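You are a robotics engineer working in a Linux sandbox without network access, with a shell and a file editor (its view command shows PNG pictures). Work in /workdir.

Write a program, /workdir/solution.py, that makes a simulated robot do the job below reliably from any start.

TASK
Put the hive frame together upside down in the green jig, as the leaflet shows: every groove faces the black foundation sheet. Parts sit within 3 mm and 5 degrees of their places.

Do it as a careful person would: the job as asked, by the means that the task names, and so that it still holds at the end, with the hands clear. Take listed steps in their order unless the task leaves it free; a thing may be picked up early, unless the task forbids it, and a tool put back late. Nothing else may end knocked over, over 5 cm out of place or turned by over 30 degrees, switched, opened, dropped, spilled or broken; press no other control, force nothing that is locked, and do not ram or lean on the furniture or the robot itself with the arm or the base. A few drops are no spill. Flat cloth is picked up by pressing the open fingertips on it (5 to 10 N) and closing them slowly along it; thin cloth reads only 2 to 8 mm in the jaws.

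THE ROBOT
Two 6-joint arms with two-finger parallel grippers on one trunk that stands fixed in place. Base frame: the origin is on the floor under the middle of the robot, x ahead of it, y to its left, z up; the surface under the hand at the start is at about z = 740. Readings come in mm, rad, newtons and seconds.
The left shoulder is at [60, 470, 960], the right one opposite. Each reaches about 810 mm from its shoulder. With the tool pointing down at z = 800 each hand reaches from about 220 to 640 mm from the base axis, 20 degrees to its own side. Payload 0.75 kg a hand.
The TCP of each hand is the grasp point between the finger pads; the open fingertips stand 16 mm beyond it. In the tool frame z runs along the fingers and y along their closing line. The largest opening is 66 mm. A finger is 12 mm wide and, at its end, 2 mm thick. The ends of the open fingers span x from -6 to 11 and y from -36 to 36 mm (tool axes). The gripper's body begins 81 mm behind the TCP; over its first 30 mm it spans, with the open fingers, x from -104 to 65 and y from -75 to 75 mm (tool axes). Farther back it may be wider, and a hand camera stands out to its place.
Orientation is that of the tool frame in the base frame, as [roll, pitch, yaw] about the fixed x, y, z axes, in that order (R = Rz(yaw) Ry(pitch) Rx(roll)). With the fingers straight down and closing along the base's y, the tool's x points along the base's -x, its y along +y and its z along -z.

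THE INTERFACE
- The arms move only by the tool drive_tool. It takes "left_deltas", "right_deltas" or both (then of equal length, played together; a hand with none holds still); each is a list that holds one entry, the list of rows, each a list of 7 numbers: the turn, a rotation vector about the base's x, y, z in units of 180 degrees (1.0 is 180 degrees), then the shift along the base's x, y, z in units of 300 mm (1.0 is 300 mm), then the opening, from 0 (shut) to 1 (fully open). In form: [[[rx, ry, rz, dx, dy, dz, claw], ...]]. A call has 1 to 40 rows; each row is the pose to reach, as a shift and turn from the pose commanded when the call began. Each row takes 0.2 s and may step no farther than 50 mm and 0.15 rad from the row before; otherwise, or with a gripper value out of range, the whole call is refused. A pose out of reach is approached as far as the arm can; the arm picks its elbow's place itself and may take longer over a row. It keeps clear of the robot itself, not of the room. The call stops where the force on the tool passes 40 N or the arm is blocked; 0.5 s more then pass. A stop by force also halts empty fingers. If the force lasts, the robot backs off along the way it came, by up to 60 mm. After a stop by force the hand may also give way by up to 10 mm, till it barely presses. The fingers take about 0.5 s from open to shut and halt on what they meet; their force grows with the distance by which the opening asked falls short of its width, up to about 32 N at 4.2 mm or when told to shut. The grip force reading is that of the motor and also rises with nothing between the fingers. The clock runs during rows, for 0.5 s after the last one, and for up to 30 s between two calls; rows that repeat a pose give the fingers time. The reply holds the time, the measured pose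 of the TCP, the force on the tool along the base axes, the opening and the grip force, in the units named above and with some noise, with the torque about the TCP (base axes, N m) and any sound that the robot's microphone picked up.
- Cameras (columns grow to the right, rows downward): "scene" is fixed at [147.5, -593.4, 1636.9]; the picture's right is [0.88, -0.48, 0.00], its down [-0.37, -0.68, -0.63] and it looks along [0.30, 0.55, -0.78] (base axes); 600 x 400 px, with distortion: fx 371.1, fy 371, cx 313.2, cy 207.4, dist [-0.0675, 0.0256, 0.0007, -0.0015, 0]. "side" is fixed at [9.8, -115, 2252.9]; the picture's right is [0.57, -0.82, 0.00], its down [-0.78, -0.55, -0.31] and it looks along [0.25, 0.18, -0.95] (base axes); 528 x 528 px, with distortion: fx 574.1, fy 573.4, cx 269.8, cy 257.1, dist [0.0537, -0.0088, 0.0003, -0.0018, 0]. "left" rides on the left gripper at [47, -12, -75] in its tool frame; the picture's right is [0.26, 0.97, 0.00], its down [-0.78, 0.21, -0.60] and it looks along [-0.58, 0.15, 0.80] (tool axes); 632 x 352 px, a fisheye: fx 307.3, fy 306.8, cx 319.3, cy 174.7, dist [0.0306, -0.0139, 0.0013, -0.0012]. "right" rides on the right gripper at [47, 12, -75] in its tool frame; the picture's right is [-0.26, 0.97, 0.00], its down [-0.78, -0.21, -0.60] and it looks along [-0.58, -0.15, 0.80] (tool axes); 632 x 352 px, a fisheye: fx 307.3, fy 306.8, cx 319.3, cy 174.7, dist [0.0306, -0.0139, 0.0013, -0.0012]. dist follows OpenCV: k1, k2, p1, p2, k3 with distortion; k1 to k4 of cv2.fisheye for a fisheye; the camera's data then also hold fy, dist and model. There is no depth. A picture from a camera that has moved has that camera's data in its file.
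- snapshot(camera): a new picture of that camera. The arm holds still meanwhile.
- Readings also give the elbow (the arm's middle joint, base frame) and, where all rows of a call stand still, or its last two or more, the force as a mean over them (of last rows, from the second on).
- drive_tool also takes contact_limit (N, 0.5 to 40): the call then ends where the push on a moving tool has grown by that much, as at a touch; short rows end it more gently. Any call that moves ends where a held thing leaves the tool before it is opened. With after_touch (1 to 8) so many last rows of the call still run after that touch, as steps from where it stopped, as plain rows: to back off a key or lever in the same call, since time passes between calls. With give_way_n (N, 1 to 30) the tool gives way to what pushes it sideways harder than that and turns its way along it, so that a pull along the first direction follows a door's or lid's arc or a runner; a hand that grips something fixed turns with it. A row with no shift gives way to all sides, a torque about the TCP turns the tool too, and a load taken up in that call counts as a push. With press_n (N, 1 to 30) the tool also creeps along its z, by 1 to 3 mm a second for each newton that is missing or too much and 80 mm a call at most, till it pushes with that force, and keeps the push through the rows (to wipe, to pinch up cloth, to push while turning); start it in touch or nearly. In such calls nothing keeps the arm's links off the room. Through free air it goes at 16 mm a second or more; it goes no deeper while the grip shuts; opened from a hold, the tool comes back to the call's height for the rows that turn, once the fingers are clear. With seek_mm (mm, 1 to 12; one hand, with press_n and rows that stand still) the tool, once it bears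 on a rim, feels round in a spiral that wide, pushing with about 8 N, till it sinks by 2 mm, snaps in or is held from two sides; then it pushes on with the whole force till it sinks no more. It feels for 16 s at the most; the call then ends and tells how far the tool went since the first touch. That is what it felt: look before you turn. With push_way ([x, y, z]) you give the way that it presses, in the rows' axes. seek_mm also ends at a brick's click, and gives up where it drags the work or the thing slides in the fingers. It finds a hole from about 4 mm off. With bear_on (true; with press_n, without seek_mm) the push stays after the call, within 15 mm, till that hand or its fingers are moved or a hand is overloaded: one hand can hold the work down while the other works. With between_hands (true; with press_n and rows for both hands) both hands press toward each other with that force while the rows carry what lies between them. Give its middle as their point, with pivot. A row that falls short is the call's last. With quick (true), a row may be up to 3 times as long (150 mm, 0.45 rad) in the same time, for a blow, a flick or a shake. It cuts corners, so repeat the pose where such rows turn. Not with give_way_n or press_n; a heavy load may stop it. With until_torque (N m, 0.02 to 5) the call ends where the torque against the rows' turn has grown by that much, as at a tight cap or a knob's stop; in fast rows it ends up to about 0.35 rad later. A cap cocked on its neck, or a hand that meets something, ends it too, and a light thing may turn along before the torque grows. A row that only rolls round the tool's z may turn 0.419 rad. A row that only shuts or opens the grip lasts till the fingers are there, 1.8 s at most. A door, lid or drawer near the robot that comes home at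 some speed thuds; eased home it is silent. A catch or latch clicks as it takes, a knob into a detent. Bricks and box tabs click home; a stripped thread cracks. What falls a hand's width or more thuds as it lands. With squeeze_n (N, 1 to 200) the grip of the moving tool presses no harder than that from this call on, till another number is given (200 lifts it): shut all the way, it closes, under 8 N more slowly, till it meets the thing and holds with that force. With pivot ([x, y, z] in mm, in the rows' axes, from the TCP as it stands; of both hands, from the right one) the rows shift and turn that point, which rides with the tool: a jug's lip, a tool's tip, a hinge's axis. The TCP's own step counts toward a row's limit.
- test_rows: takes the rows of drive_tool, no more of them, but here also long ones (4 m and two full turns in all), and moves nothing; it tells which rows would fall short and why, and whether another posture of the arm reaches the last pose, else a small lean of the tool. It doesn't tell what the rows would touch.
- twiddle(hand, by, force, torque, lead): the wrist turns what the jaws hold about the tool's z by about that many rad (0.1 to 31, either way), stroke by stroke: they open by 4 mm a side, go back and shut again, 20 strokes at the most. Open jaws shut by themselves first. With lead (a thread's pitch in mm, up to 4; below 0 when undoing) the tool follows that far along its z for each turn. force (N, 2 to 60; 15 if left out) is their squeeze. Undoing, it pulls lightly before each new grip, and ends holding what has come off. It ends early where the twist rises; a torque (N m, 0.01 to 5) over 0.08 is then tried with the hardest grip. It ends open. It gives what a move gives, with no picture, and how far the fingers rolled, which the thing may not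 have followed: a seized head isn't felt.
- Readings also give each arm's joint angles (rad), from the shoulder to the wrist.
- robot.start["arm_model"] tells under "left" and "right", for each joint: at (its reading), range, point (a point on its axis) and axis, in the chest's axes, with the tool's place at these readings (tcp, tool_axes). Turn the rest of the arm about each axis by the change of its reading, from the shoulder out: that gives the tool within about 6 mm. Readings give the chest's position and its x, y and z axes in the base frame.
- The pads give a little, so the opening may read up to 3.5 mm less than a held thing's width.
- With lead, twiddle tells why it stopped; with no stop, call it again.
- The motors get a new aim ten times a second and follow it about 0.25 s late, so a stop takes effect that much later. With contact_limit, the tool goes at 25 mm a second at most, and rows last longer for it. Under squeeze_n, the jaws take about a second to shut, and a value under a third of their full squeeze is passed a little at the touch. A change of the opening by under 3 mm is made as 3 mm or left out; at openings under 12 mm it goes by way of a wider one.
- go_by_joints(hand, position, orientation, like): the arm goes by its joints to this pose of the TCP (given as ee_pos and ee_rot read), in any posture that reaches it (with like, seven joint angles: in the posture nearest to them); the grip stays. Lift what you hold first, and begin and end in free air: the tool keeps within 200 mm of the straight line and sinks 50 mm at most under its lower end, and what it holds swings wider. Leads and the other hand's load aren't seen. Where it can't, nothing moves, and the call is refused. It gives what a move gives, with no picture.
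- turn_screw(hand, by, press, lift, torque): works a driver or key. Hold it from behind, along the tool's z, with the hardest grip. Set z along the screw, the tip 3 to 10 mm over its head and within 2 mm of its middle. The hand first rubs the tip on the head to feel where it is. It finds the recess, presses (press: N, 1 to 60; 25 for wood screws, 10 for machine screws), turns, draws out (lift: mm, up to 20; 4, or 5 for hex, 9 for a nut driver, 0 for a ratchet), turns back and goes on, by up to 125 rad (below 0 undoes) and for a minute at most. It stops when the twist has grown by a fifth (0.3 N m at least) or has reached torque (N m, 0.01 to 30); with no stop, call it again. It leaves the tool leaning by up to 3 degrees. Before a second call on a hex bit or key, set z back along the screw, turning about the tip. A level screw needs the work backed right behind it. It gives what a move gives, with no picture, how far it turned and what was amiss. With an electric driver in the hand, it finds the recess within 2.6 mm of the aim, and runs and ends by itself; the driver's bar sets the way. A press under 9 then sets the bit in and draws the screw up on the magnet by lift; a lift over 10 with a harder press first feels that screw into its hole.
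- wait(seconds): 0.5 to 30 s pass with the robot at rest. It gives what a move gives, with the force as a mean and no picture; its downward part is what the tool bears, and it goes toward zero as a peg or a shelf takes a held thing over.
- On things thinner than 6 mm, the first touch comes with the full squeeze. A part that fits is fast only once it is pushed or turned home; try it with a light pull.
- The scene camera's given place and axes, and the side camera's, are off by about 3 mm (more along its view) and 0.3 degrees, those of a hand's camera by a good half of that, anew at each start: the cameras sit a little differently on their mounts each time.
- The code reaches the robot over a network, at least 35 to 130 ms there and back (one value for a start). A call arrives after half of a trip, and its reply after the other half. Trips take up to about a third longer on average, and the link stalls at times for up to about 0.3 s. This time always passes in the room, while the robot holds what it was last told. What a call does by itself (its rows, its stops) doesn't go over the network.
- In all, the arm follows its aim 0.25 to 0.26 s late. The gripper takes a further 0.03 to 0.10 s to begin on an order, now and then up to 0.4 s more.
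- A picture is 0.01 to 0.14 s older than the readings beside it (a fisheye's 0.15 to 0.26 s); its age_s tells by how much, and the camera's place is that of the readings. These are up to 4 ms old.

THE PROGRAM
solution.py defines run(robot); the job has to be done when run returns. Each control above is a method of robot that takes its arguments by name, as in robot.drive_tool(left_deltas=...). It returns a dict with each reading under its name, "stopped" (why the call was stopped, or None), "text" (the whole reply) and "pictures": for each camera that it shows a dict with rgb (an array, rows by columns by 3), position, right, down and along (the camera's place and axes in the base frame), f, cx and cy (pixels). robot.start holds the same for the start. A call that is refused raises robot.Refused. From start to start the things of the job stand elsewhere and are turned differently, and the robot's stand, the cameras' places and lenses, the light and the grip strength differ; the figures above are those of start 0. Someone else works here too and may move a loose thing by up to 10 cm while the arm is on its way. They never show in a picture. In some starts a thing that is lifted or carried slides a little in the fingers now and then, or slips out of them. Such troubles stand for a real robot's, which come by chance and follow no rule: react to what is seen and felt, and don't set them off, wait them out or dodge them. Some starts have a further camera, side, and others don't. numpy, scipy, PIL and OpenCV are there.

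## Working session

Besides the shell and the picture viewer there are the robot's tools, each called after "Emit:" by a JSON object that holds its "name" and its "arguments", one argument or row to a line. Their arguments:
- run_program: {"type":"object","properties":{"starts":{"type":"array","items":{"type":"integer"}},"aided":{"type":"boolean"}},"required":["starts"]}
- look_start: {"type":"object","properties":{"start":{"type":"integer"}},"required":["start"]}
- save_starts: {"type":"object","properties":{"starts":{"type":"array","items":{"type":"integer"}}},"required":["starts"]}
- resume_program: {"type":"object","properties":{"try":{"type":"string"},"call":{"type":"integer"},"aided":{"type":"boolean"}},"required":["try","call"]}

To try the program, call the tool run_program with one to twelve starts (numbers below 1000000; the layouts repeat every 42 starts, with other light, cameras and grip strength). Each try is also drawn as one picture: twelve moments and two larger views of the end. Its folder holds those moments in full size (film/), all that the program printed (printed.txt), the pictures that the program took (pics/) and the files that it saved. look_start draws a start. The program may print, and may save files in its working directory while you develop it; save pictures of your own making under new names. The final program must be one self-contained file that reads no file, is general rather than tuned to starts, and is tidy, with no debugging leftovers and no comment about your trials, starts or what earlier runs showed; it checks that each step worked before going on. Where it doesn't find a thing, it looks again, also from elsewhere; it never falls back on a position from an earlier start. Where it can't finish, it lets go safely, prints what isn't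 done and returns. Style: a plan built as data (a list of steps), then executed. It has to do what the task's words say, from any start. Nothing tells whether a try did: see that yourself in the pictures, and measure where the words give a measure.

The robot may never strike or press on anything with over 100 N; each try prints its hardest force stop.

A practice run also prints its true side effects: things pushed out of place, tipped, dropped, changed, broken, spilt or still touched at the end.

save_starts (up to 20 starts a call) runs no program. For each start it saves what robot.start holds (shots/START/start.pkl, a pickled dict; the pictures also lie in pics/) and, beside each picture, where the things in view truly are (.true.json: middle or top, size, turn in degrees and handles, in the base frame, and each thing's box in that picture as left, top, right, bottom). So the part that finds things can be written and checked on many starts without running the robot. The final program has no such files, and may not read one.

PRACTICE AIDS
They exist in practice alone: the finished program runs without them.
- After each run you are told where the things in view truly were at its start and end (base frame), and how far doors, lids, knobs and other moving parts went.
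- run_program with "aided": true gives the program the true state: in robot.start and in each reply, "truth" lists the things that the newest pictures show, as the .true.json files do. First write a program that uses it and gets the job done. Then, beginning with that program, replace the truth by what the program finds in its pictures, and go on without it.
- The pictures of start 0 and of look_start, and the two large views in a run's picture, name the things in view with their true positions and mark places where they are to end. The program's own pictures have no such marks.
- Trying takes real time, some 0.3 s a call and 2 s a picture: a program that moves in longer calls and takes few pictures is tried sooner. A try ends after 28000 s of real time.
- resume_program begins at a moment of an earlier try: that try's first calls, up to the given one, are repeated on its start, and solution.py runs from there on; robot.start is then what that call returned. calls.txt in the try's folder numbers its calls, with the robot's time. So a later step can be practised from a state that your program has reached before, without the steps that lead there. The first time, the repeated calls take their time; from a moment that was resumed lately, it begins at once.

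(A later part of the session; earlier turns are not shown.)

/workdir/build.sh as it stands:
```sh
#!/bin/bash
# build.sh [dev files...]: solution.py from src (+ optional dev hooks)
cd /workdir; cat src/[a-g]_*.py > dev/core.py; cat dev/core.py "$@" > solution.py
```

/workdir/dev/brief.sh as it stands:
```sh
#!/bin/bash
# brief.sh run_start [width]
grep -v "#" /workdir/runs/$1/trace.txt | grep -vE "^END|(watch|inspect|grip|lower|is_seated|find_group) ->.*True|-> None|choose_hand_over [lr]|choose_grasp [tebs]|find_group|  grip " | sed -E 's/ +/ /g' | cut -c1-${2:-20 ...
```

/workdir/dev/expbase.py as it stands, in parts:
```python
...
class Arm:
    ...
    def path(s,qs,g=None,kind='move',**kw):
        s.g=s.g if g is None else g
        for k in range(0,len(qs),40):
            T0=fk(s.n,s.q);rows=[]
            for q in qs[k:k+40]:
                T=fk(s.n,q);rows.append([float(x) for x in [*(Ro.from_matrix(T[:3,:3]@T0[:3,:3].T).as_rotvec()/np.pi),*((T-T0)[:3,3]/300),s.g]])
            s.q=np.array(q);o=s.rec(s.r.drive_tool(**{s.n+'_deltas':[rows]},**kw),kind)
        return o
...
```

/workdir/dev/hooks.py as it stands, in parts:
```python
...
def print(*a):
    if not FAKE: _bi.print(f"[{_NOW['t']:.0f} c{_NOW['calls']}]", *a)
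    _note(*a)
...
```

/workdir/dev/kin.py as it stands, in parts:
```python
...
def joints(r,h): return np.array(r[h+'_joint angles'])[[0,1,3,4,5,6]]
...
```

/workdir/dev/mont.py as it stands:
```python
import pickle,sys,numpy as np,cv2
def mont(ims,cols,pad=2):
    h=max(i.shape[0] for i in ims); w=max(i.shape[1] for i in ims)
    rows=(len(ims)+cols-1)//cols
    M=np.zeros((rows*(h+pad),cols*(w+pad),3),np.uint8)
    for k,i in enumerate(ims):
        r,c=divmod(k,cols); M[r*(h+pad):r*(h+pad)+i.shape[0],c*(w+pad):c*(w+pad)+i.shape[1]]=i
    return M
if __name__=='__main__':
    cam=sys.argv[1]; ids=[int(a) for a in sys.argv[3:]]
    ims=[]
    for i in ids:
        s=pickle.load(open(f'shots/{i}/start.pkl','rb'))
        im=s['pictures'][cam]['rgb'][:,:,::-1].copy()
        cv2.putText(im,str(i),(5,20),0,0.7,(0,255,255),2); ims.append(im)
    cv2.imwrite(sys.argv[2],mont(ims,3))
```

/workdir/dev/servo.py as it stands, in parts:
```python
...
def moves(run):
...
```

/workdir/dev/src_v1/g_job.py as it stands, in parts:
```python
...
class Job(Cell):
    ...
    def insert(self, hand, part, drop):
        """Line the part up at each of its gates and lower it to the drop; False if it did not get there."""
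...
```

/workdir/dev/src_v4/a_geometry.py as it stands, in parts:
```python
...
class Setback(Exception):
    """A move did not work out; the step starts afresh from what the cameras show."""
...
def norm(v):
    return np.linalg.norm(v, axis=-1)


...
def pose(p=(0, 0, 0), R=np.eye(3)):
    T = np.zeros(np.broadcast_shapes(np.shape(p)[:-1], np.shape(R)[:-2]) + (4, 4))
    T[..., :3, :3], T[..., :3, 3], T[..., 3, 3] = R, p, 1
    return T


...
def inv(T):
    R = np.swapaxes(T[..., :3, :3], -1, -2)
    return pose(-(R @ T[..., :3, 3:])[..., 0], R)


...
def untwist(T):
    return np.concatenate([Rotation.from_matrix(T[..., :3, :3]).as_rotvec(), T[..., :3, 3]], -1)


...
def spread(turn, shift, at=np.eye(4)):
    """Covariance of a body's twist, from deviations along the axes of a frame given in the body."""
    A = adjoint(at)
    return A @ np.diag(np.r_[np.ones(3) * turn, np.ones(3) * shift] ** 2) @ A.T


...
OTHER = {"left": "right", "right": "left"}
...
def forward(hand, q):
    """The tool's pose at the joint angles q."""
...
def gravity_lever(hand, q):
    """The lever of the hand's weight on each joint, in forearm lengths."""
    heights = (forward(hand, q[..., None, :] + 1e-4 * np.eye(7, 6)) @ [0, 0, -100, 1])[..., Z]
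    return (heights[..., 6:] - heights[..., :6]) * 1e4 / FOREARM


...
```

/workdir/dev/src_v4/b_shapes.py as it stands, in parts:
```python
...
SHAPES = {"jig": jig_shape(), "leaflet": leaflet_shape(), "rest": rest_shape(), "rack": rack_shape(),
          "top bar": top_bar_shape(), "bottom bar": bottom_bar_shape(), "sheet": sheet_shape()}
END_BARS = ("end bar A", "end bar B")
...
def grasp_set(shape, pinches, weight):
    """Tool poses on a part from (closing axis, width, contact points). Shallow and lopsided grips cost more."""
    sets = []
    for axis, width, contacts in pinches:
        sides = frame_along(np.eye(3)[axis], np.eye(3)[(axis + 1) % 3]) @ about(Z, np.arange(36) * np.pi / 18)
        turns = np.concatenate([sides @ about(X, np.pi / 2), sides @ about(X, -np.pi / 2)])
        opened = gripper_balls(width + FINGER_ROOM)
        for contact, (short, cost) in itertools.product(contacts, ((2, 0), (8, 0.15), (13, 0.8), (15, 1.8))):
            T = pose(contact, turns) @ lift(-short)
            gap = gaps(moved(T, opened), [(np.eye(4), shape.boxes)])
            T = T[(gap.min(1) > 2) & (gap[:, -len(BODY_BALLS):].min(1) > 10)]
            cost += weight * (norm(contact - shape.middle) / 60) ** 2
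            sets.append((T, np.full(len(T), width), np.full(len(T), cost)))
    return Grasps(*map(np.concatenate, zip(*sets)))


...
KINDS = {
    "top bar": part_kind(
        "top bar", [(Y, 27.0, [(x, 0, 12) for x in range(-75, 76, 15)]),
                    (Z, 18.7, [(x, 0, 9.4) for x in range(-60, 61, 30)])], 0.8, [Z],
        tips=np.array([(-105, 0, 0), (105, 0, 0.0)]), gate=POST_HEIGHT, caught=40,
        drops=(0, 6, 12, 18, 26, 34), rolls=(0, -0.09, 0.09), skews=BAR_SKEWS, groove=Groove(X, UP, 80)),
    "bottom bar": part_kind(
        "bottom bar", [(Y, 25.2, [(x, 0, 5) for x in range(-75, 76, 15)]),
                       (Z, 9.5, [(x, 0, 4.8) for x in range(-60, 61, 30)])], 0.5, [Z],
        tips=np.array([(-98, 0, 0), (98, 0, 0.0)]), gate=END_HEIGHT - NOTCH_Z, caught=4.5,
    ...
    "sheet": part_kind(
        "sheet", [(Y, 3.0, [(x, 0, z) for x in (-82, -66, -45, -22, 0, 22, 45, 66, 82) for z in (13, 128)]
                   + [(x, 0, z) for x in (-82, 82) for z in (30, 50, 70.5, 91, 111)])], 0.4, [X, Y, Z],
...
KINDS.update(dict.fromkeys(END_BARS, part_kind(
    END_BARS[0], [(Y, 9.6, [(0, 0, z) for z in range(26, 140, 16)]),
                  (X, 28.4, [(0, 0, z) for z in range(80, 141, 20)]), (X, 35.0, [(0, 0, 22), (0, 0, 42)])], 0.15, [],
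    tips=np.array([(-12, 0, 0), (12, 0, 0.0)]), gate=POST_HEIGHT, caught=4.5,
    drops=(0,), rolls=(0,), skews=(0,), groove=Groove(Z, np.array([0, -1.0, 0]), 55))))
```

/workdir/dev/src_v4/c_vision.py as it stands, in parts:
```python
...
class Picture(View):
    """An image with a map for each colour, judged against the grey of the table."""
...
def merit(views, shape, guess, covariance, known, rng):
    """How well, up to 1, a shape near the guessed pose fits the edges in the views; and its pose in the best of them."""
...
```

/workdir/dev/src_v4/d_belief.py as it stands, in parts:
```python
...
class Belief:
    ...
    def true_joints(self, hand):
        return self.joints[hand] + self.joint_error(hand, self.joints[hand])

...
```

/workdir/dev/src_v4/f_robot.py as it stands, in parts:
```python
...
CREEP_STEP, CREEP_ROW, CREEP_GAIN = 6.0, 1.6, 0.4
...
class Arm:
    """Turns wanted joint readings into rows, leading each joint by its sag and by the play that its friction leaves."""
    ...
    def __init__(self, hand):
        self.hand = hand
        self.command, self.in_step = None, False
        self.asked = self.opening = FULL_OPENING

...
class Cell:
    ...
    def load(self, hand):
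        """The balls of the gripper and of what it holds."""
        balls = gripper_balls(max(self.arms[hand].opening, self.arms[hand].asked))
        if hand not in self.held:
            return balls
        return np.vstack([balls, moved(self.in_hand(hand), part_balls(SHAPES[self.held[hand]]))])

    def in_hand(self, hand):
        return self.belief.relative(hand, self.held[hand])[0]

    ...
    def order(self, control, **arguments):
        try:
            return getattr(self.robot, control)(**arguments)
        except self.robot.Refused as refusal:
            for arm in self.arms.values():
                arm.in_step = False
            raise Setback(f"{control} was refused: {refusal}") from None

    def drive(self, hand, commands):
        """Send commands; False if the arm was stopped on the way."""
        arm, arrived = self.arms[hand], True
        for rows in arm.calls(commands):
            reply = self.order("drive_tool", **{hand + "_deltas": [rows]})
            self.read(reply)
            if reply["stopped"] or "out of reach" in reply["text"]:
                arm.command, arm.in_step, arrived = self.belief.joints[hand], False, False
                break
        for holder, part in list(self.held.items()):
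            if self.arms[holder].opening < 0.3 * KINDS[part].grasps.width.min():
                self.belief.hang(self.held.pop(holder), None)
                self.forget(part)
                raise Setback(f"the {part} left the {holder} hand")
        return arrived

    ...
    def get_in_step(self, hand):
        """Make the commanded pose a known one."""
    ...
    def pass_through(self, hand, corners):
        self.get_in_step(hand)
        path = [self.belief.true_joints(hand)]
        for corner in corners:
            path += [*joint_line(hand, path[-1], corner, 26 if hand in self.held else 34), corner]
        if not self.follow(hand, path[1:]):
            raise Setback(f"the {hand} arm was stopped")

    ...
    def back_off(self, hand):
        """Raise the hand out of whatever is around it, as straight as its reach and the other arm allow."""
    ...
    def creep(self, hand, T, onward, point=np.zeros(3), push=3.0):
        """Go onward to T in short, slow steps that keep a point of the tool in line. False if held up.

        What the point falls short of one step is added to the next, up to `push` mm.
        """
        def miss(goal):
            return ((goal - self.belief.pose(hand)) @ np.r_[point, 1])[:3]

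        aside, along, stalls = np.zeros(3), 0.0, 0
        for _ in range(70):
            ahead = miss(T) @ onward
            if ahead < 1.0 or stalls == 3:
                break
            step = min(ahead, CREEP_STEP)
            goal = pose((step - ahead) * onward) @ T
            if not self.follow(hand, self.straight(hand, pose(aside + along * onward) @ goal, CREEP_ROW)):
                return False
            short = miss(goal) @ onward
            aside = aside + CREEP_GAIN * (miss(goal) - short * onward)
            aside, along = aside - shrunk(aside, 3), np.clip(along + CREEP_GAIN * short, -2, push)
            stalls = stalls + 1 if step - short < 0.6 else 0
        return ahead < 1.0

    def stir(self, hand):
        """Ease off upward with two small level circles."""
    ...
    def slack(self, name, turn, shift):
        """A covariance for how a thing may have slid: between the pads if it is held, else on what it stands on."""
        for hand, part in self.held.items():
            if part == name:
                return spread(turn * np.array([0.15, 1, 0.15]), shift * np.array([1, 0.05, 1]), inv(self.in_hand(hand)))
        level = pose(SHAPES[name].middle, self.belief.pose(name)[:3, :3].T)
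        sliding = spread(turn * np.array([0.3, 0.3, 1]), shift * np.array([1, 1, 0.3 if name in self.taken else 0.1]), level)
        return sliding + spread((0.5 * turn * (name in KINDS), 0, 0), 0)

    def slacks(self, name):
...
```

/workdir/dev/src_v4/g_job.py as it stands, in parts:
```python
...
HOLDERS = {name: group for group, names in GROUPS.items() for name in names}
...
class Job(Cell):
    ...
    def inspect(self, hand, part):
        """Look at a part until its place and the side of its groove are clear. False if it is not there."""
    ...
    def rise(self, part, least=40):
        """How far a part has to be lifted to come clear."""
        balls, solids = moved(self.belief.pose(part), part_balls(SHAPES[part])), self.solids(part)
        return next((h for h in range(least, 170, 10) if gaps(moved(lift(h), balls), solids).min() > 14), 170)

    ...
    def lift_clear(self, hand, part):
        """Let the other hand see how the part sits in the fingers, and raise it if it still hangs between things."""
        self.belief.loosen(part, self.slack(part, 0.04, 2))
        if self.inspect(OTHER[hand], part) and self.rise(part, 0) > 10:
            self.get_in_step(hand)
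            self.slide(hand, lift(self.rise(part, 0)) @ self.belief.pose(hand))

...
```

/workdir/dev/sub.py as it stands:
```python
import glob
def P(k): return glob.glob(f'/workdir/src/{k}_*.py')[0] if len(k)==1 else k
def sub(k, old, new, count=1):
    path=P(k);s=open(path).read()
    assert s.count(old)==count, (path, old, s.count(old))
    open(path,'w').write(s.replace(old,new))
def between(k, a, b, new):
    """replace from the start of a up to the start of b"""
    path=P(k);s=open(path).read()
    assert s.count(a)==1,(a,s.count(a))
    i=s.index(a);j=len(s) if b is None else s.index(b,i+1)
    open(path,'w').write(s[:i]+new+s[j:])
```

```bash
cd /workdir; cat > dev/st4.py <<'EOF'
import sys,pickle,glob;sys.path.insert(0,'/workdir/dev')
from servo import *
h=sys.argv[2]
for m in moves(sys.argv[1]):
    if m['h']==h and int(sys.argv[3])<=m['call']<=int(sys.argv[4]):
        E=forward(h,m['c'][-1]+Arm.SAG*gravity_lever(h,m['q']));T=m['R']
        print(m['call'],len(m['c']),T[:3,3],'res',untwist(pose(R=T[:3,:3]@E[:3,:3].T))[:3]*1e3,(T-E)[:3,3],'qr-q',(np.abs(m['qr'])-np.abs(m['q']))*1e3,m['read'][h+'_joint angles'][2])
EOF
python dev/st4.py 22_44 left 0 150; python - <<'EOF'
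import pickle
M=[m for m in pickle.load(open('/workdir/runs/022_start44/mov.pkl','rb')) if 'read' in m]
for m in M:
    if 41<=m['call']<=47: print(m['call'],m['name'],list(m['args']),m['read']['left_ee_pos'],m['read']['right_ee_pos']); 
print([m for m in M if m['call']==44][0]['read']['text'])
print([m for m in M if m['call']==45][0]['read']['text'])
EOF
```

```text
1 1 [ 307.6  174.2 1090.7] res [ 3.1  3.  -0. ] [-0.7  0.6  0.3] qr-q [ 0.5  0.7  0.3 -0.7  1.5 -0.9] 0.0
2 15 [ 478.7   39.2 1001.5] res [ -9.5 -14.1  -5.8] [-1.7 -1.  10.7] qr-q [-1.  -0.7  0.7  1.4  0.3 -1.8] 0.0
9 10 [ 511.4  113.1 1106.4] res [6.  6.4 0.1] [ 0.4 -1.3 -6.1] qr-q [-0.4 -0.5  1.7  2.3 -2.5 -3. ] 0.0
11 12 [ 465.6  341.7 1138.6] res [ 1.8  0.4 -0.8] [5.  1.  0.2] qr-q [-1.2  0.2  1.   1.  -0.9 -0.9] 0.0
13 40 [ 359.3  283.7 1061.6] res [-8.1  2.1 10.6] [ 2.  -0.9  1. ] qr-q [-0.   0.1  0.5  2.1  1.3  0. ] 0.0
14 5 [ 353.4  268.8 1072.4] res [-7.5 -1.6  9.7] [ 1.4 -0.8  0.5] qr-q [ 1.2 -0.6  0.3 -0.1 -0.9 -0.4] 0.0
41 20 [ 492.6 -142.1  936.1] res [-12.2  -3.5   3. ] [ 1.9  1.7 12.7] qr-q [ 0.  -0.1  2.6  4.7  1.3 -4. ] 0.0
43 32 [ 399.5  340.6 1135.2] res [ 1.9 -5.6 -6.7] [ 3.3 -1.5  1.5] qr-q [-0.3 -0.1 -0.3  0.8  0.  -2.8] 0.0
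47 4 [ 403.   338.4 1127.9] res [ -0.7 -14.4  -6.3] [ 2.6 -0.9  3.5] qr-q [ 1.2 -0.7 -0.2 -0.4  1.  -0.1] 0.0
80 27 [ 436.1 -160.8  949.8] res [ -7.5 -10.1   5.5] [ 1.4 -2.4  9.3] qr-q [-1.3 -1.4  2.4  2.4 -1.4 -0.4] 0.0
82 27 [ 401.9  339.5 1133.5] res [  4.1  -2.8 -13.8] [ 5.8 -2.6  0.1] qr-q [-0.1  0.4  0.4 -0.7  0.4 -1. ] 0.0
85 18 [476.4   5.9 914. ] res [ -9.7  -9.4 -12.4] [2.7 0.4 7.2] qr-q [-0.5  0.2  0.4  2.9  0.3 -3.2] 0.0
87 14 [569.6  84.1 959.9] res [ -2.9 -25.1  -1.7] [ 3.2 -1.9  5.8] qr-q [ 0.9  0.6 -0.1  0.5  0.3 -0.7] 0.0
89 7 [549.6  64.5 986.9] res [ 0.1  6.2 -3.9] [  3.1  -1.3 -11.5] qr-q [-0.7 -0.1 -0.9 -1.   0.  -1.3] 0.0
91 16 [459.4 -41.9 940.5] res [-17.2 -19.4  -7.4] [ 5.4 -3.4 13. ] qr-q [ 1.  -0.6  2.4  1.9 -2.3 -1.5] 0.0
113 8 [387.2  -5.2 834.8] res [  5.1   6.5 -12. ] [ 2.6 -2.6 -5.7] qr-q [-0.7  0.   1.2  1.2  0.4 -1.3] 0.0
115 15 [530.6  75.5 906.1] res [ -9.8 -14.6   2.5] [5.6 0.5 7.2] qr-q [-0.3 -0.7  0.6  0.3  0.7 -1.3] 0.0
120 8 [509.  -24.8 850.8] res [-21.7 -21.9 -11.8] [ 6.8 -5.8 13.5] qr-q [ 0.3 -0.9  1.8  2.9  0.9 -4.5] 0.0
122 9 [561.6  23.6 858.8] res [ -5.4 -27.   -5.3] [ 5.3 -1.3  8.2] qr-q [-1.1 -0.3 -0.1  1.4  2.1 -1.7] 0.0
124 11 [543.  -28.1 833.2] res [-12.8 -11.5 -14.4] [ 4.2 -3.6  9.2] qr-q [-1.2  0.5 -2.9  1.8  2.1 -2.4] 0.0
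126 23 [340.4 346.6 895.4] res [-4.4  6.4 -8. ] [ 6.  -2.3 -2.1] qr-q [ 0.1  0.5 -0.3  0.6  0.6  0.3] 0.0
128 26 [464.2 350.4 844.7] res [ 0.5 -6.6 -5.6] [ 2.8 -1.4 -1.3] qr-q [ 0.1 -0.3  1.5 -1.4 -3.3  0.5] 0.0
130 4 [464.1 350.4 844.7] res [ 0.5 -6.6 -5.6] [ 2.7 -1.4 -1.3] qr-q [ 0.1 -0.   1.   0.6 -1.1  0.3] 0.0
131 7 [462.2 342.8 844.8] res [ 6.8  3.4 -8.4] [ 3.1 -0.2 -5.5] qr-q [ 1.2 -1.4  1.7 -0.  -1.   2.2] 0.0
132 7 [459.3 339.  841.8] res [ 1.3  1.  -3.7] [ 3.8  0.6 -5.5] qr-q [ 0.   0.4  0.3  0.3  1.1 -0.5] 0.0
133 7 [455.6 333.7 839.4] res [ 2.9  3.  -2.3] [ 3.1 -0.4 -5.3] qr-q [ 0.1  0.2  0.9 -0.2 -0.2  0.7] 0.0
134 7 [453.3 329.4 836.9] res [ 3.7 -3.9 -8.8] [ 3.7  0.1 -4.1] qr-q [ 0.4  0.6  0.   0.9 -2.3  0.1] 0.0
135 7 [451.2 325.7 834.4] res [ 5.1 -3.5 -4.4] [ 4.1  0.6 -3.2] qr-q [-1.  -0.2 -1.5 -1.5  0.  -0. ] 0.0
136 7 [450.2 321.6 832.6] res [  4.1 -14.   -5.9] [5.7 0.6 0. ] qr-q [-1.1 -0.8  1.1 -1.2  0.8  0.7] 0.0
137 8 [448.4 317.1 830.4] res [  2.6 -23.3  -7.8] [ 6.6 -0.1  3. ] qr-q [-0.3  0.5  0.2 -0.7 -0.9  0.5] 0.0
138 7 [447.4 315.2 827. ] res [  1.1 -24.   -7.9] [7.4 0.2 3.9] qr-q [ 0.4 -0.2  0.2 -1.2 -1.1 -1. ] 0.0
139 4 [447.1 315.1 826.8] res [ -0.1 -21.4  -7.4] [7.1 0.1 3.7] qr-q [ 0.3 -1.2 -0.3 -0.2 -0.1 -0.3] 0.0
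140 9 [448.2 313.4 875.2] res [ 6.1  5.2 -1.7] [ 1.5 -1.6 -7.3] qr-q [ 0.5 -1.1  0.  -0.9 -0.4  0.9] 0.0
146 40 [546.   60.2 953.7] res [-3.7  3.2 -0.5] [1.  0.2 6.4] qr-q [-0.6 -1.2  2.2 -0.4 -1.4  0.3] 0.0
147 4 [539.2  27.7 919.3] res [-0.4  3.2 -3.1] [ 3.5 -0.2  8.3] qr-q [-0.3  0.3  1.3  0.6 -0.7  0.2] 0.0
41 drive_tool ['left_deltas'] [492.6, -142.1, 936.1] [493.5, -334.8, 820.0]
43 drive_tool ['left_deltas'] [399.5, 340.6, 1135.2] [494.8, -334.4, 821.6]
44 drive_tool ['right_deltas'] [399.3, 340.8, 1134.9] [517.3, -299.1, 865.0]
45 go_by_joints ['hand', 'position', 'like', 'orientation'] [399.3, 340.8, 1134.9] [517.4, -299.3, 865.0]
46 drive_tool ['right_deltas'] [399.3, 340.8, 1134.8] [518.0, -299.9, 976.7]
47 drive_tool ['left_deltas'] [403.0, 338.4, 1127.9] [518.2, -300.0, 977.1]
t: 89.6
left_ee_pos: [399.3, 340.8, 1134.9]
left_ee_rot: [-3.079, 0.372, 2.854]
left_wrist_force: [1.6, -0.7, 1.7]
left_moment: [0.0, 0.23, -0.04]
left_opening: 65.9
left_finger_force: 0.1
left_joint angles: [0.34, -0.211, 0.0, 1.599, 0.045, 1.381, 0.038]
left_elbow: [55.0, 472.1, 1266.0]
right_ee_pos: [517.3, -299.1, 865.0]
right_ee_rot: [-3.137, -0.345, 1.152]
right_wrist_force: [-6.7, -1.5, -1.4]
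right_moment: [0.1, -0.28, -0.14]
right_opening: 0.0
right_finger_force: 25.8
right_joint angles: [0.246, 0.452, 0.0, 1.646, 0.365, 0.862, 2.021]
right_elbow: [239.1, -425.1, 1204.3]
right joints allow a turn about the tool's z of: [1.047, -5.061]
chest position: [0.1, -0.1, 960.0]
chest axes: [[1.0, 0.0, 0.0], [0.0, 1.0, 0.0], [0.0, 0.0, 1.0]]
stopped in row 6 (right hand): the held thing left the tool; the commanded pose is now the measured one
t: 90.4
left_ee_pos: [399.3, 340.8, 1134.9]
left_ee_rot: [-3.079, 0.372, 2.854]
left_wrist_force: [2.0, -0.1, 1.4]
left_moment: [0.0, 0.2, -0.03]
left_opening: 65.9
left_finger_force: 0.0
left_joint angles: [0.34, -0.211, 0.0, 1.599, 0.045, 1.381, 0.038]
left_elbow: [55.0, 472.1, 1266.0]
right_ee_pos: [517.4, -299.3, 865.0]
right_ee_rot: [-3.138, -0.345, 1.154]
right_wrist_force: [-1.9, 0.0, -1.9]
right_moment: [0.05, -0.16, -0.07]
right_opening: 0.0
right_finger_force: 25.7
right_joint angles: [0.246, 0.452, 0.0, 1.646, 0.363, 0.862, 2.021]
right_elbow: [239.1, -425.1, 1204.3]
chest position: [0.1, -0.1, 960.0]
chest axes: [[1.0, 0.0, 0.0], [0.0, 1.0, 0.0], [0.0, 0.0, 1.0]]
```

```bash
cd /workdir; cat > /tmp/e1.py <<'EOF'
import sys;sys.path.insert(0,'/workdir/dev')
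from sub import *
# 1. roll of a bar in the pads; edge grips cost more
sub('b','''    """Tool poses on a part from (closing axis, width, contact points). Shallow and lopsided grips cost more."""
    sets = []
    for axis, width, contacts in pinches:''','''    """Tool poses on a part from (closing axis, width, cost, contact points). Shallow and lopsided grips cost more."""
    sets = []
    for axis, width, least, contacts in pinches:''')
sub('b','cost += weight * (norm(contact','cost += least + weight * (norm(contact')
sub('b','[(Y, 27.0, [(x, 0, 12)','[(Y, 27.0, 0, [(x, 0, 12)')
sub('b','(Z, 18.7, [(x, 0, 9.4)','(Z, 18.7, 0, [(x, 0, 9.4)')
sub('b','[(Y, 25.2, [(x, 0, 5)','[(Y, 25.2, 0, [(x, 0, 5)')
sub('b','(Z, 9.5, [(x, 0, 4.8)','(Z, 9.5, 0, [(x, 0, 4.8)')
sub('b','[(Y, 3.0, [(x, 0, z)','[(Y, 3.0, 0, [(x, 0, z)')
sub('b','''    END_BARS[0], [(Y, 9.6, [(0, 0, z) for z in range(26, 140, 16)]),
                  (X, 28.4, [(0, 0, z) for z in range(80, 141, 20)]), (X, 35.0, [(0, 0, 22), (0, 0, 42)])], 0.15, [],
''','''    END_BARS[0], [(Y, 9.6, 0, [(0, 0, z) for z in range(26, 140, 16)]),
                  (X, 28.4, 0.6, [(0, 0, z) for z in range(80, 141, 20)]),
                  (X, 35.0, 0.6, [(0, 0, 22), (0, 0, 42)])], 0.15, [],
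''')
sub('f','''        for hand, part in self.held.items():
            if part == name:
                return spread(turn * np.array([0.15, 1, 0.15]), shift * np.array([1, 0.05, 1]), inv(self.in_hand(hand)))
''','''        for hand, part in self.held.items():
            if part == name:
                T, size = self.in_hand(hand), SHAPES[name].high - SHAPES[name].low
                by_its_edges = size[np.abs(T[Y, :3]).argmax()] > 2 * size.min()
                rolling = spread(0.7 * turn * by_its_edges * (size == size.max()), 0, pose(SHAPES[name].middle))
                return rolling + spread(turn * np.array([0.15, 1, 0.15]), shift * np.array([1, 0.05, 1]), inv(T))
''')
# 2. sideways correction is kept from one creep to the next; both arms are brought in step after a stop
sub('f','''        self.command, self.in_step = None, False
''','''        self.command, self.in_step, self.aside = None, False, np.zeros(3)
''')
sub('f','''                arm.command, arm.in_step, arrived = self.belief.joints[hand], False, False
                break''','''                arm.command, arrived = self.belief.joints[hand], False
                self.lose_step()
                break''')
sub('f','''            for arm in self.arms.values():
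                arm.in_step = False
            raise Setback(f"{control} was refused: {refusal}") from None
''','''            self.lose_step()
            raise Setback(f"{control} was refused: {refusal}") from None

    def lose_step(self):
        for arm in self.arms.values():
            arm.in_step = False
''')
sub('f','''        self.get_in_step(hand)
        path = [self.belief.true_joints(hand)]
''','''        self.get_in_step(hand)
        self.arms[hand].aside = np.zeros(3)
        path = [self.belief.true_joints(hand)]
''')
sub('f','''        aside, along, stalls = np.zeros(3), 0.0, 0
''','''        arm, aside, along, stalls = self.arms[hand], np.zeros(3), 0.0, 0
''')
sub('f','''pose(aside + along * onward) @ goal, CREEP_ROW''','''pose(arm.aside + aside + along * onward) @ goal, CREEP_ROW''')
sub('f','''            stalls = stalls + 1 if step - short < 0.6 else 0
        return ahead < 1.0
''','''            stalls = stalls + 1 if step - short < 0.6 else 0
        arm.aside = arm.aside + aside * (ahead < 1.0)
        return ahead < 1.0
''')
sub('f','''        What the point falls short of one step is added to the next, up to `push` mm.
''','''        What the point falls short of one step is added to the next, up to `push` mm. What has kept it in line
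        is carried over to the next creep.
''')
# 3. a part that can't be seen in the hand is raised well clear
sub('g','''        if self.inspect(OTHER[hand], part) and self.rise(part, 0) > 10:
            self.get_in_step(hand)
''','''        if not self.inspect(OTHER[hand], part):
            self.back_off(hand)
        elif self.rise(part, 0) > 10:
            self.get_in_step(hand)
''')
EOF
python /tmp/e1.py; dev/brief.sh 022_start43 200 | head -40; dev/brief.sh 022_start25 200 | head -40
```

```text
[ 0.0 c0] DROP plan {'top bar': 5, 'end bar B': 22}
[ 40.5 c22] locate top bar
[ 40.5 c22] inspect right top bar
[ 50.8 c24] choose_grasp -> (right, G(p=[-16. -0. 14.] z=[ 0.5 0. -0.9] x=[0.9 0. 0.5] w=27.0 c=0.05)) (7.2s cpu)
[ 50.8 c24] close_in right top bar G(p=[-16. -0. 14.] z=[ 0.5 0. -0.9] x=[0.9 0. 0.5] w=27.0 c=0.05) 0.0
[ 78.3 c35] creep right True q3 2.01 turn [-0. 0.2 -0.4] (-12.4 19.4 39) (-9.6 16.9 34) (-8.8 13.8 27) (-6.7 11.2 22) (-5.6 7.4 17) (-4.8 5.3 11) (-0.5 3.3 5) (0.4 -0.5 1)
DROPPED top bar right [382.1, -307.9, 810.2] 0.0
Trying to lay in the top bar: the top bar left the right hand.
[ 83.4 c37] locate top bar
[ 83.4 c37] rediscover top bar
[ 83.4 c37] back_off right
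[ 88.0 c39] park left
[ 107.6 c49] confirm top bar T[ 442.4 -287.5 747.2] list
[ 150.8 c54] confirm -> False (4.7s cpu)
[ 150.8 c54] confirm top bar T[ 439. -289.8 765.7] list
[ 166.9 c58] confirm -> False (4.1s cpu)
Trying to lay in the top bar: the top bar was not found.
[ 166.9 c58] locate top bar
[ 166.9 c58] rediscover top bar
[ 166.9 c58] back_off right
[ 174.6 c59] park left
[ 186.7 c68] confirm top bar T[ 390.5 -319.4 759.1] list
[ 225.8 c72] inspect right top bar
[ 237.6 c76] confirm -> True (4.9s cpu)
[ 237.6 c76] choose_grasp -> (right, G(p=[16. -0. 14.] z=[-0.5 0. -0.9] x=[-0.9 0. 0.5] w=27.0 c=0.05)) (7.4s cpu)
[ 237.6 c76] close_in right top bar G(p=[16. -0. 14.] z=[-0.5 0. -0.9] x=[-0.9 0. 0.5] w=27.0 c=0.05) 0.0
[ 267.2 c88] creep right True q3 1.99 turn [ 0.2 -0.1 -0. ] (-8.6 20.0 39) (-9.2 16.7 32) (-7.0 14.1 28) (-5.7 11.5 22) (-4.0 8.6 17) (-1.6 4.6 12) (-3.4 3.8 6) (-0.7 1.0 1) (1.6 0.6 1)
[ 270.9 c91] lift_clear right top bar
[ 270.9 c91] inspect left top bar
[ 278.1 c93] put right top bar Way(c=0.50 s=1 roll=0.00 drop=6)
[ 278.1 c93] park left
[ 295.4 c97] watch left top bar 0.5 4
[ 316.7 c105] lower right top bar Way(c=0.40 s=0 roll=0.00 drop=6)
[ 329.4 c111] creep right True q3 0.97 turn [0.2 0. 0.3] (0.2 -0.6 18) (2.2 1.4 18) (-0.9 -0.1 11) (-0.3 -0.1 6) (0.9 0.5 3) (-1.9 -0.2 -0)
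[ 355.0 c125] creep right True q3 0.99 turn [ 0.2 -0.3 0.1] (-0.7 -0.5 53) (0.9 -0.2 48) (3.0 1.4 48) (-1.2 -0.9 40) (-0.4 0.3 33) (-0.2 0.5 28) (-1.2 -1.5 20) (-0.2 0.7 15) (0.6 0.4 10) (0.1 2.1 5) (
[ 355.0 c126] watch left top bar 1.0 2
[ 366.6 c130] height top bar
[ 366.6 c130] height -> 4.2 (0.0s cpu)
[ 366.6 c130] height top bar
[ 366.6 c130] height -> 4.2 (0.0s cpu)
[ 0.0 c0] DROP plan {'top bar': 5, 'end bar A': 11, 'end bar B': 22, 'sheet': 6}
[ 29.9 c20] locate top bar
[ 29.9 c20] inspect right top bar
[ 37.7 c22] choose_grasp -> (right, G(p=[36. -0. 17.] z=[-0.8 0. -0.6] x=[-0.6 0. 0.8] w=27.0 c=0.35)) (6.9s cpu)
[ 37.7 c22] close_in right top bar G(p=[36. -0. 17.] z=[-0.8 0. -0.6] x=[-0.6 0. 0.8] w=27.0 c=0.35) 0.0
[ 71.4 c34] creep right True q3 1.86 turn [0. 0.1 0.1] (9.8 -31.8 30) (7.2 -29.2 24) (6.2 -24.3 21) (4.9 -19.7 17) (3.3 -15.0 12) (3.2 -9.9 9) (1.7 -5.1 5) (1.1 -0.8 1) (-0.1 0.5 1)
DROPPED top bar right [415.1, -300.6, 816.6] 0.0
Trying to lay in the top bar: the top bar left the right hand.
[ 76.5 c36] locate top bar
[ 76.5 c36] rediscover top bar
[ 76.5 c36] back_off right
[ 81.3 c38] park left
[ 104.3 c48] confirm top bar T[ 463.7 -253.7 764.1] list
[ 142.8 c52] confirm -> False (4.3s cpu)
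[ 142.8 c52] confirm top bar T[ 465.4 -249.4 757. ] list
[ 153.5 c56] confirm -> False (4.2s cpu)
[ 153.5 c56] confirm top bar T[ 484.1 -255. 742.3] list
[ 166.5 c60] confirm -> False (4.0s cpu)
Trying to lay in the top bar: the top bar was not found.
[ 166.5 c60] locate top bar
[ 166.5 c60] rediscover top bar
[ 166.5 c60] back_off right
[ 174.1 c61] park left
[ 187.2 c70] confirm top bar T[ 410.9 -268.6 760.4] list
[ 226.1 c74] inspect right top bar
[ 242.1 c78] confirm -> True (4.7s cpu)
[ 242.1 c78] choose_grasp -> (right, G(p=[21. -0. 17.] z=[-0.8 0. -0.6] x=[-0.6 0. 0.8] w=27.0 c=0.20)) (6.6s cpu)
[ 242.1 c78] close_in right top bar G(p=[21. -0. 17.] z=[-0.8 0. -0.6] x=[-0.6 0. 0.8] w=27.0 c=0.20) 0.0
[ 272.1 c90] creep right True q3 1.57 turn [-0.1 0.2 -0.1] (-14.0 31.9 29) (-10.2 28.6 27) (-9.7 25.1 23) (-9.0 20.3 19) (-7.4 16.4 15) (-4.8 11.5 10) (-3.9 8.3 7) (-0.7 3.4 3) (-0.1 -0.2 -0)
[ 275.8 c93] lift_clear right top bar
[ 275.8 c93] inspect left top bar
[ 283.0 c95] put right top bar Way(c=1.76 s=1 roll=0.00 drop=26)
[ 283.0 c95] park left
[ 304.1 c99] watch left top bar 0.5 4
[ 320.9 c107] lower right top bar Way(c=1.94 s=0 roll=-0.09 drop=26)
[ 332.1 c112] creep right True q3 0.84 turn [-0.1 -0.1 0.1] (-1.0 1.0 19) (0.6 -0.7 16) (-0.0 0.3 12) (-0.9 -0.2 5) (1.2 0.2 1)
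[ 356.4 c125] creep right True q3 0.85 turn [ 0.2 -0.7 -0.1] (1.2 0.1 35) (0.3 0.4 31) (0.8 -0.1 26) (0.4 0.3 21) (1.2 1.4 21) (0.3 -3.0 12) (1.0 0.5 7) (1.1 0.2 5) (1.3 0.3 5) (1.1 -1.4 1) (1.1 -1.1 
[ 356.4 c126] watch left top bar 1.0 2
[ 359.2 c128] height top bar
[ 359.2 c128] height -> 27.2 (0.0s cpu)
```

```bash
cd /workdir; cat dev/redis.py
```

```text
"""redis.py run... : offline search for lost parts in the logged rediscover episodes"""
import sys,time;sys.path.insert(0,'/workdir/dev')
from ov import *
TN={'top bar':'frame top bar','bottom bar':'frame bottom bar','sheet':'foundation sheet','end bar A':'frame end bar','end bar B':'frame end bar'}
def episodes(run):
    L=load(run);M=[m for m in pickle.load(open(rundir(run)+'/mov.pkl','rb')) if 'truth' in m];seen=set()
    for i,e in enumerate(L):
        if e['cam']=='scene' and i>16 and len(e['known'])>=8:
            lost=[n for n in KINDS if n not in e['known']]
            if not lost: continue
            part=lost[0];ids=[j for j in range(i-3,i+2) if j<len(L) and L[j]['known']==e['known']]
            tr=[t for m in M if L[ids[0]]['call']<=m['call']<=L[ids[-1]]['call'] for t in m['truth'] if t['name']==TN[part]]
            oth=[e['eye']@e['before'][n][0]@np.r_[SHAPES[n].middle,1] for n in e['known'] if TN.get(n)==TN[part]]
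            tr=[t for t in tr if all(norm(np.array(t['centre'])-o[:3])>45 for o in oth)]
            yield L,part,ids,(tr[0] if tr else None)
for run in sys.argv[1:]:
    count={}
    for L,part,ids,tr in episodes(run):
        count[part]=count.get(part,0)+1
        if count[part]>2 or tr is None: continue
        views=[(Picture(L[i]['data'],L[i]['eye'],L[i]['balls'],L[i]['grey']),L[i]['eye']) for i in ids]
        e=L[ids[-1]];known=[(SHAPES[n],e['eye']@e['before'][n][0]) for n in e['known']]
        close=[v for v,i in zip(views,ids) if L[i]['cam'] in HANDS]
        rng=np.random.default_rng(0);t=time.time();c=np.array(tr['centre']);m=[SHAPES[part].middle]
        out=f"{run} {part} {ids} true {c} yaw {tr['yaw']} tilt {tr['tilt']}\n"
        for T in Evidence(views,known,c[:2]+[30,-50],(300,300)).find_fallen(SHAPES[part],rng):
            merit,U=best_way_round(close,SHAPES[part],T,known,rng)
            out+=f"    off {norm(apply(T,m)[0]-c):5.0f} -> {norm(apply(U,m)[0]-c):5.0f} merit {merit:.2f} at {apply(U,m)[0].round()} x {U[:3,0].round(1)} z {U[:3,2].round(1)} {time.time()-t:.0f}s\n"
        print(out,end='',flush=True)
```

```bash
cd /workdir; ./build.sh dev/hooks.py; cat > dev/r2.py <<'EOF'
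import sys,time;sys.path.insert(0,'/workdir/dev')
from ov import *
for run in sys.argv[1:]:
    L=load(run)
    for i,e in enumerate(L):
        if e['cam']=='scene' and i>12 and len(e['known'])>=8:
            lost=[n for n in KINDS if n not in e['known']]
            if not lost: continue
            part=lost[0];ids=[j for j in range(i-3,i+2) if j<len(L) and L[j]['known']==e['known']]
            views=[(Picture(L[i]['data'],L[i]['eye'],L[i]['balls'],L[i]['grey']),L[i]['eye']) for i in ids]
            e=L[ids[-1]];P={n:e['eye']@e['before'][n][0] for n in e['known']};H=HOLDERS[part]
            known=[(SHAPES[n],T) for n,T in P.items() if n!=H]
            rng=np.random.default_rng(0)
            print(run,part,ids,H,P[H][:3,3].round(),'yaw %.0f'%np.degrees(np.arctan2(P[H][1,0],P[H][0,0])),'merit %.2f'%merit(views,SHAPES[H],P[H],spread(0.03,4),known,rng)[0],[ '%.2f'%merit([v],SHAPES[H],P[H],spread(0.03,4),known,rng)[0] for v in views])
EOF
OMP_NUM_THREADS=1 python dev/r2.py 22_43 22_25 22_24 22_44 22_17 22_27 22_45 22_15 22_21 22_42
```

```text
22_43 top bar [14, 15, 16, 17, 18] rest [ 421. -301.  740.] yaw -60 merit 0.42 ['0.40', '0.45', '0.49', '0.06', '0.15']
22_43 top bar [23, 24, 25, 26, 27] rest [ 415. -300.  740.] yaw 115 merit 0.31 ['0.31', '0.40', '0.21', '0.04', '0.11']
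22_43 end bar B [71, 72, 73, 74, 75] rack [574. 243. 740.] yaw -60 merit 0.78 ['0.71', '0.45', '0.55', '0.58', '0.72']
22_25 top bar [14, 15, 16, 17, 18] rest [ 441. -259.  740.] yaw -74 merit 0.47 ['0.33', '0.36', '0.39', '0.24', '0.56']
22_25 top bar [25, 26, 27, 28, 29] rest [ 440. -260.  740.] yaw 105 merit 0.48 ['0.53', '0.23', '0.47', '0.20', '0.57']
22_25 end bar A [75, 76, 77, 78, 79] rack [538. 319. 740.] yaw -69 merit 0.00 ['0.00', '0.00', '0.00', '0.00', '0.00']
22_25 end bar B [105, 106, 107, 108, 109] rack [539. 319. 740.] yaw -69 merit 0.00 ['0.00', '0.00', '0.00', '0.00', '0.00']
22_25 end bar B [112, 113, 114, 115, 116] rack [539. 319. 740.] yaw -69 merit 0.01 ['0.00', '0.03', '0.00', '0.00', '0.00']
22_25 end bar B [123, 124, 125, 126, 127] rack [442. 488. 740.] yaw 169 merit 0.83 ['0.77', '0.64', '0.80', '0.47', '0.46']
22_25 sheet [153, 154, 155, 156, 157] rack [443. 487. 740.] yaw 169 merit 0.63 ['0.52', '0.60', '0.53', '0.26', '0.73']
22_25 bottom bar [181, 182, 183, 184, 185] rest [ 441. -262.  740.] yaw -75 merit 0.60 ['0.27', '0.55', '0.63', '0.28', '0.67']
22_24 top bar [14, 15, 16, 17, 18] rest [ 496. -174.  740.] yaw -126 merit 0.48 ['0.16', '0.41', '0.31', '0.00', '0.54']
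22_24 sheet [119, 120, 121, 122, 123] rack [446. 455. 740.] yaw -78 merit 0.64 ['0.50', '0.54', '0.58', '0.45', '0.59']
22_44 top bar [16, 17, 18, 19, 20] rest [ 528. -334.  740.] yaw -118 merit 0.36 ['0.27', '0.37', '0.41', '0.00', '0.17']
22_44 end bar B [87, 88, 89, 90, 91] rack [444. 255. 740.] yaw -115 merit 0.86 ['0.82', '0.81', '0.70', '0.67', '0.70']
22_44 bottom bar [138, 139, 140, 141, 142] rest [905. 375. 740.] yaw -90 merit 0.00 ['0.00', '0.00', '0.00', '0.00', '0.00']
22_17 end bar A [52, 53, 54, 55, 56] rack [488. 364. 740.] yaw -120 merit 0.67 ['0.00', '0.00', '0.42', '0.53', '0.55']
22_17 end bar B [82, 83, 84, 85, 86] rack [494. 364. 740.] yaw -122 merit 0.79 ['0.72', '0.62', '0.00', '0.55', '0.59']
22_17 sheet [117, 118, 119, 120, 121] rack [493. 364. 740.] yaw -122 merit 0.63 ['0.55', '0.57', '0.56', '0.38', '0.61']
22_27 end bar B [63, 64, 65, 66, 67] rack [487. 340. 740.] yaw -53 merit 0.85 ['0.57', '0.64', '0.81', '0.71', '0.68']
22_27 sheet [94, 95, 96, 97, 98] rack [489. 342. 740.] yaw -53 merit 0.63 ['0.53', '0.41', '0.68', '0.63', '0.49']
22_45 end bar A [34, 35, 36, 37, 38] rack [492. 284. 740.] yaw -80 merit 0.60 ['0.48', '0.58', '0.55', '0.49', '0.52']
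22_45 end bar B [65, 66, 67, 68, 69] rack [491. 285. 740.] yaw -80 merit 0.54 ['0.43', '0.40', '0.46', '0.18', '0.54']
22_15 top bar [14, 15, 16, 17, 18] rest [ 522. -286.  740.] yaw -91 merit 0.54 ['0.53', '0.31', '0.40', '0.28', '0.60']
22_21 top bar [16, 17, 18, 19, 20] rest [ 612. -315.  740.] yaw -107 merit 0.56 ['0.57', '0.49', '0.07', '0.46', '0.31']
22_21 end bar B [62, 63, 64, 65, 66] rack [481. 309. 740.] yaw -77 merit 0.75 ['0.78', '0.59', '0.46', '0.27', '0.40']
22_21 sheet [92, 93, 94, 95, 96] rack [481. 309. 740.] yaw -77 merit 0.63 ['0.72', '0.49', '0.50', '0.32', '0.49']
22_21 bottom bar [119, 120, 121, 122, 123] rest [ 611. -317.  740.] yaw -107 merit 0.65 ['0.71', '0.59', '0.61', '0.40', '0.26']
22_42 bottom bar [91, 92, 93, 94, 95] rest [ 487. -325.  740.] yaw -102 merit 0.85 ['0.60', '0.81', '0.66', '0.72', '0.75']
```

```bash
cd /workdir; dev/brief.sh 022_start44 160 | sed -n '138,230p' | grep -v height
```

```text
[ 972.6 c413] locate sheet
[ 972.6 c413] inspect left sheet
[ 977.1 c415] choose_grasp -> (left, G(p=[-47. -0. 129.] z=[ 0.9 0. -0.3] x=[0.3 0. 0.9] w=3.0 c=0.59)) (5.5s cpu)
[ 977.1 c415] close_in left sheet G(p=[-47. -0. 129.] z=[ 0.9 0. -0.3] x=[0.3 0. 0.9] w=3.0 c=0.59) 0.0
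[1009.7 c427] creep left True q3 1.30 turn [-0.2 0.2 -0.3] (15.6 36.6 13) (13.3 31.4 12) (11.6 25.9 9) (9.0 21.2 9) (7.1 15.7 6) (5.5 9.7 4) (2.2 5.8 2) (-0.2 0
[1013.6 c430] lift_clear left sheet
[1013.6 c430] inspect right sheet
[1022.1 c433] put left sheet Way(c=1.61 s=3 roll=0.00 drop=36)
[1022.1 c433] park right
[1033.3 c436] watch right sheet 0.5 4
[1064.4 c445] lower left sheet Way(c=1.63 s=0 roll=0.00 drop=36)
[1071.5 c449] creep left True q3 0.73 turn [ 0.2 0.1 -0. ] (-0.0 -0.8 18) (1.7 0.8 11) (-0.8 0.3 3) (-1.5 -0.1 -1)
[1113.1 c472] creep left True q3 0.95 turn [-0.1 -0.4 -0.2] (-0.0 -0.5 73) (0.2 -0.5 69) (-0.7 0.2 62) (-0.2 -0.1 57) (0.5 0.5 50) (0.7 -0.2 47) (0.2 1.0 39) (0
[1113.1 c473] watch right sheet 1.0 2
[1127.0 c477] let_go left 2.5
[1131.1 c480] watch right sheet 0.5 3
[1153.9 c486] watch -> False (4.3s cpu)
Trying to slide in the sheet: the sheet was not seen in its seat.
[1153.9 c486] locate sheet
[1153.9 c486] inspect right sheet
[1159.8 c488] seated? sheet True [ 0.2 0.2 -1.1] 0.2 deg
[1159.8 c488] seated? sheet True [ 0.2 0.2 -1.1] 0.2 deg
[1159.8 c488] locate bottom bar
[1159.8 c488] inspect left bottom bar
[1182.7 c498] inspect -> False (3.3s cpu)
[1182.7 c498] rediscover bottom bar
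[1182.7 c498] back_off left
[1187.1 c499] back_off right
[1190.9 c500] park right
[1220.4 c510] confirm bottom bar T[ 553. -345. 760.4] list
[1251.7 c514] inspect right bottom bar
[1262.9 c518] confirm -> True (4.2s cpu)
[1262.9 c518] choose_grasp -> (right, G(p=[-5. -0. 11.] z=[ 0.6 0. -0.8] x=[0.8 0. 0.6] w=25.2 c=0.15)) (3.8s cpu)
[1262.9 c518] close_in right bottom bar G(p=[-5. -0. 11.] z=[ 0.6 0. -0.8] x=[0.8 0. 0.6] w=25.2 c=0.15) 0.0
[1291.2 c530] creep right True q3 1.72 turn [0.1 0.1 0.1] (-13.4 -27.3 36) (-12.4 -23.9 32) (-10.2 -20.6 28) (-9.1 -17.5 23) (-6.9 -13.8 19) (-4.7 -10.5 15) (-3
[1295.0 c533] lift_clear right bottom bar
[1295.0 c533] inspect left bottom bar
[1303.6 c535] put right bottom bar Way(c=0.05 s=0 roll=0.00 drop=0)
[1303.6 c535] park left
[1316.5 c538] watch left bottom bar 0.5 4
[1345.5 c546] lower right bottom bar Way(c=0.04 s=0 roll=0.00 drop=0)
[1355.3 c551] creep right True q3 0.92 turn [ 0. -0.1 0.1] (-0.0 -1.3 17) (-0.3 -0.4 12) (0.1 0.0 6) (0.2 -0.1 3) (-0.1 -0.2 0)
[1365.0 c558] creep right True q3 0.94 turn [0. 0.1 0.4] (-0.4 -0.5 16) (-0.8 -0.7 11) (-0.9 -0.6 5) (0.0 -0.6 2) (-0.2 0.5 1)
[1365.0 c559] watch left bottom bar 1.0 2
[1376.8 c563] let_go right 24.4
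[1382.1 c566] watch left bottom bar 0.5 3
[1394.5 c572] seated? bottom bar True [-0.1 0. -0.2] 0.4 deg
[1394.5 c572] seated? top bar True [-0.4 0. 0.2] 1.0 deg
[1394.5 c572] seated? end bar A True [-0.2 0. -0.3] 0.5 deg
[1394.5 c572] seated? end bar B True [-0.2 0.1 0.1] 1.1 deg
[1394.5 c572] seated? bottom bar True [-0.1 0. -0.2] 0.4 deg
[1394.5 c572] park left
[1403.2 c573] park right
The frame is together.
```

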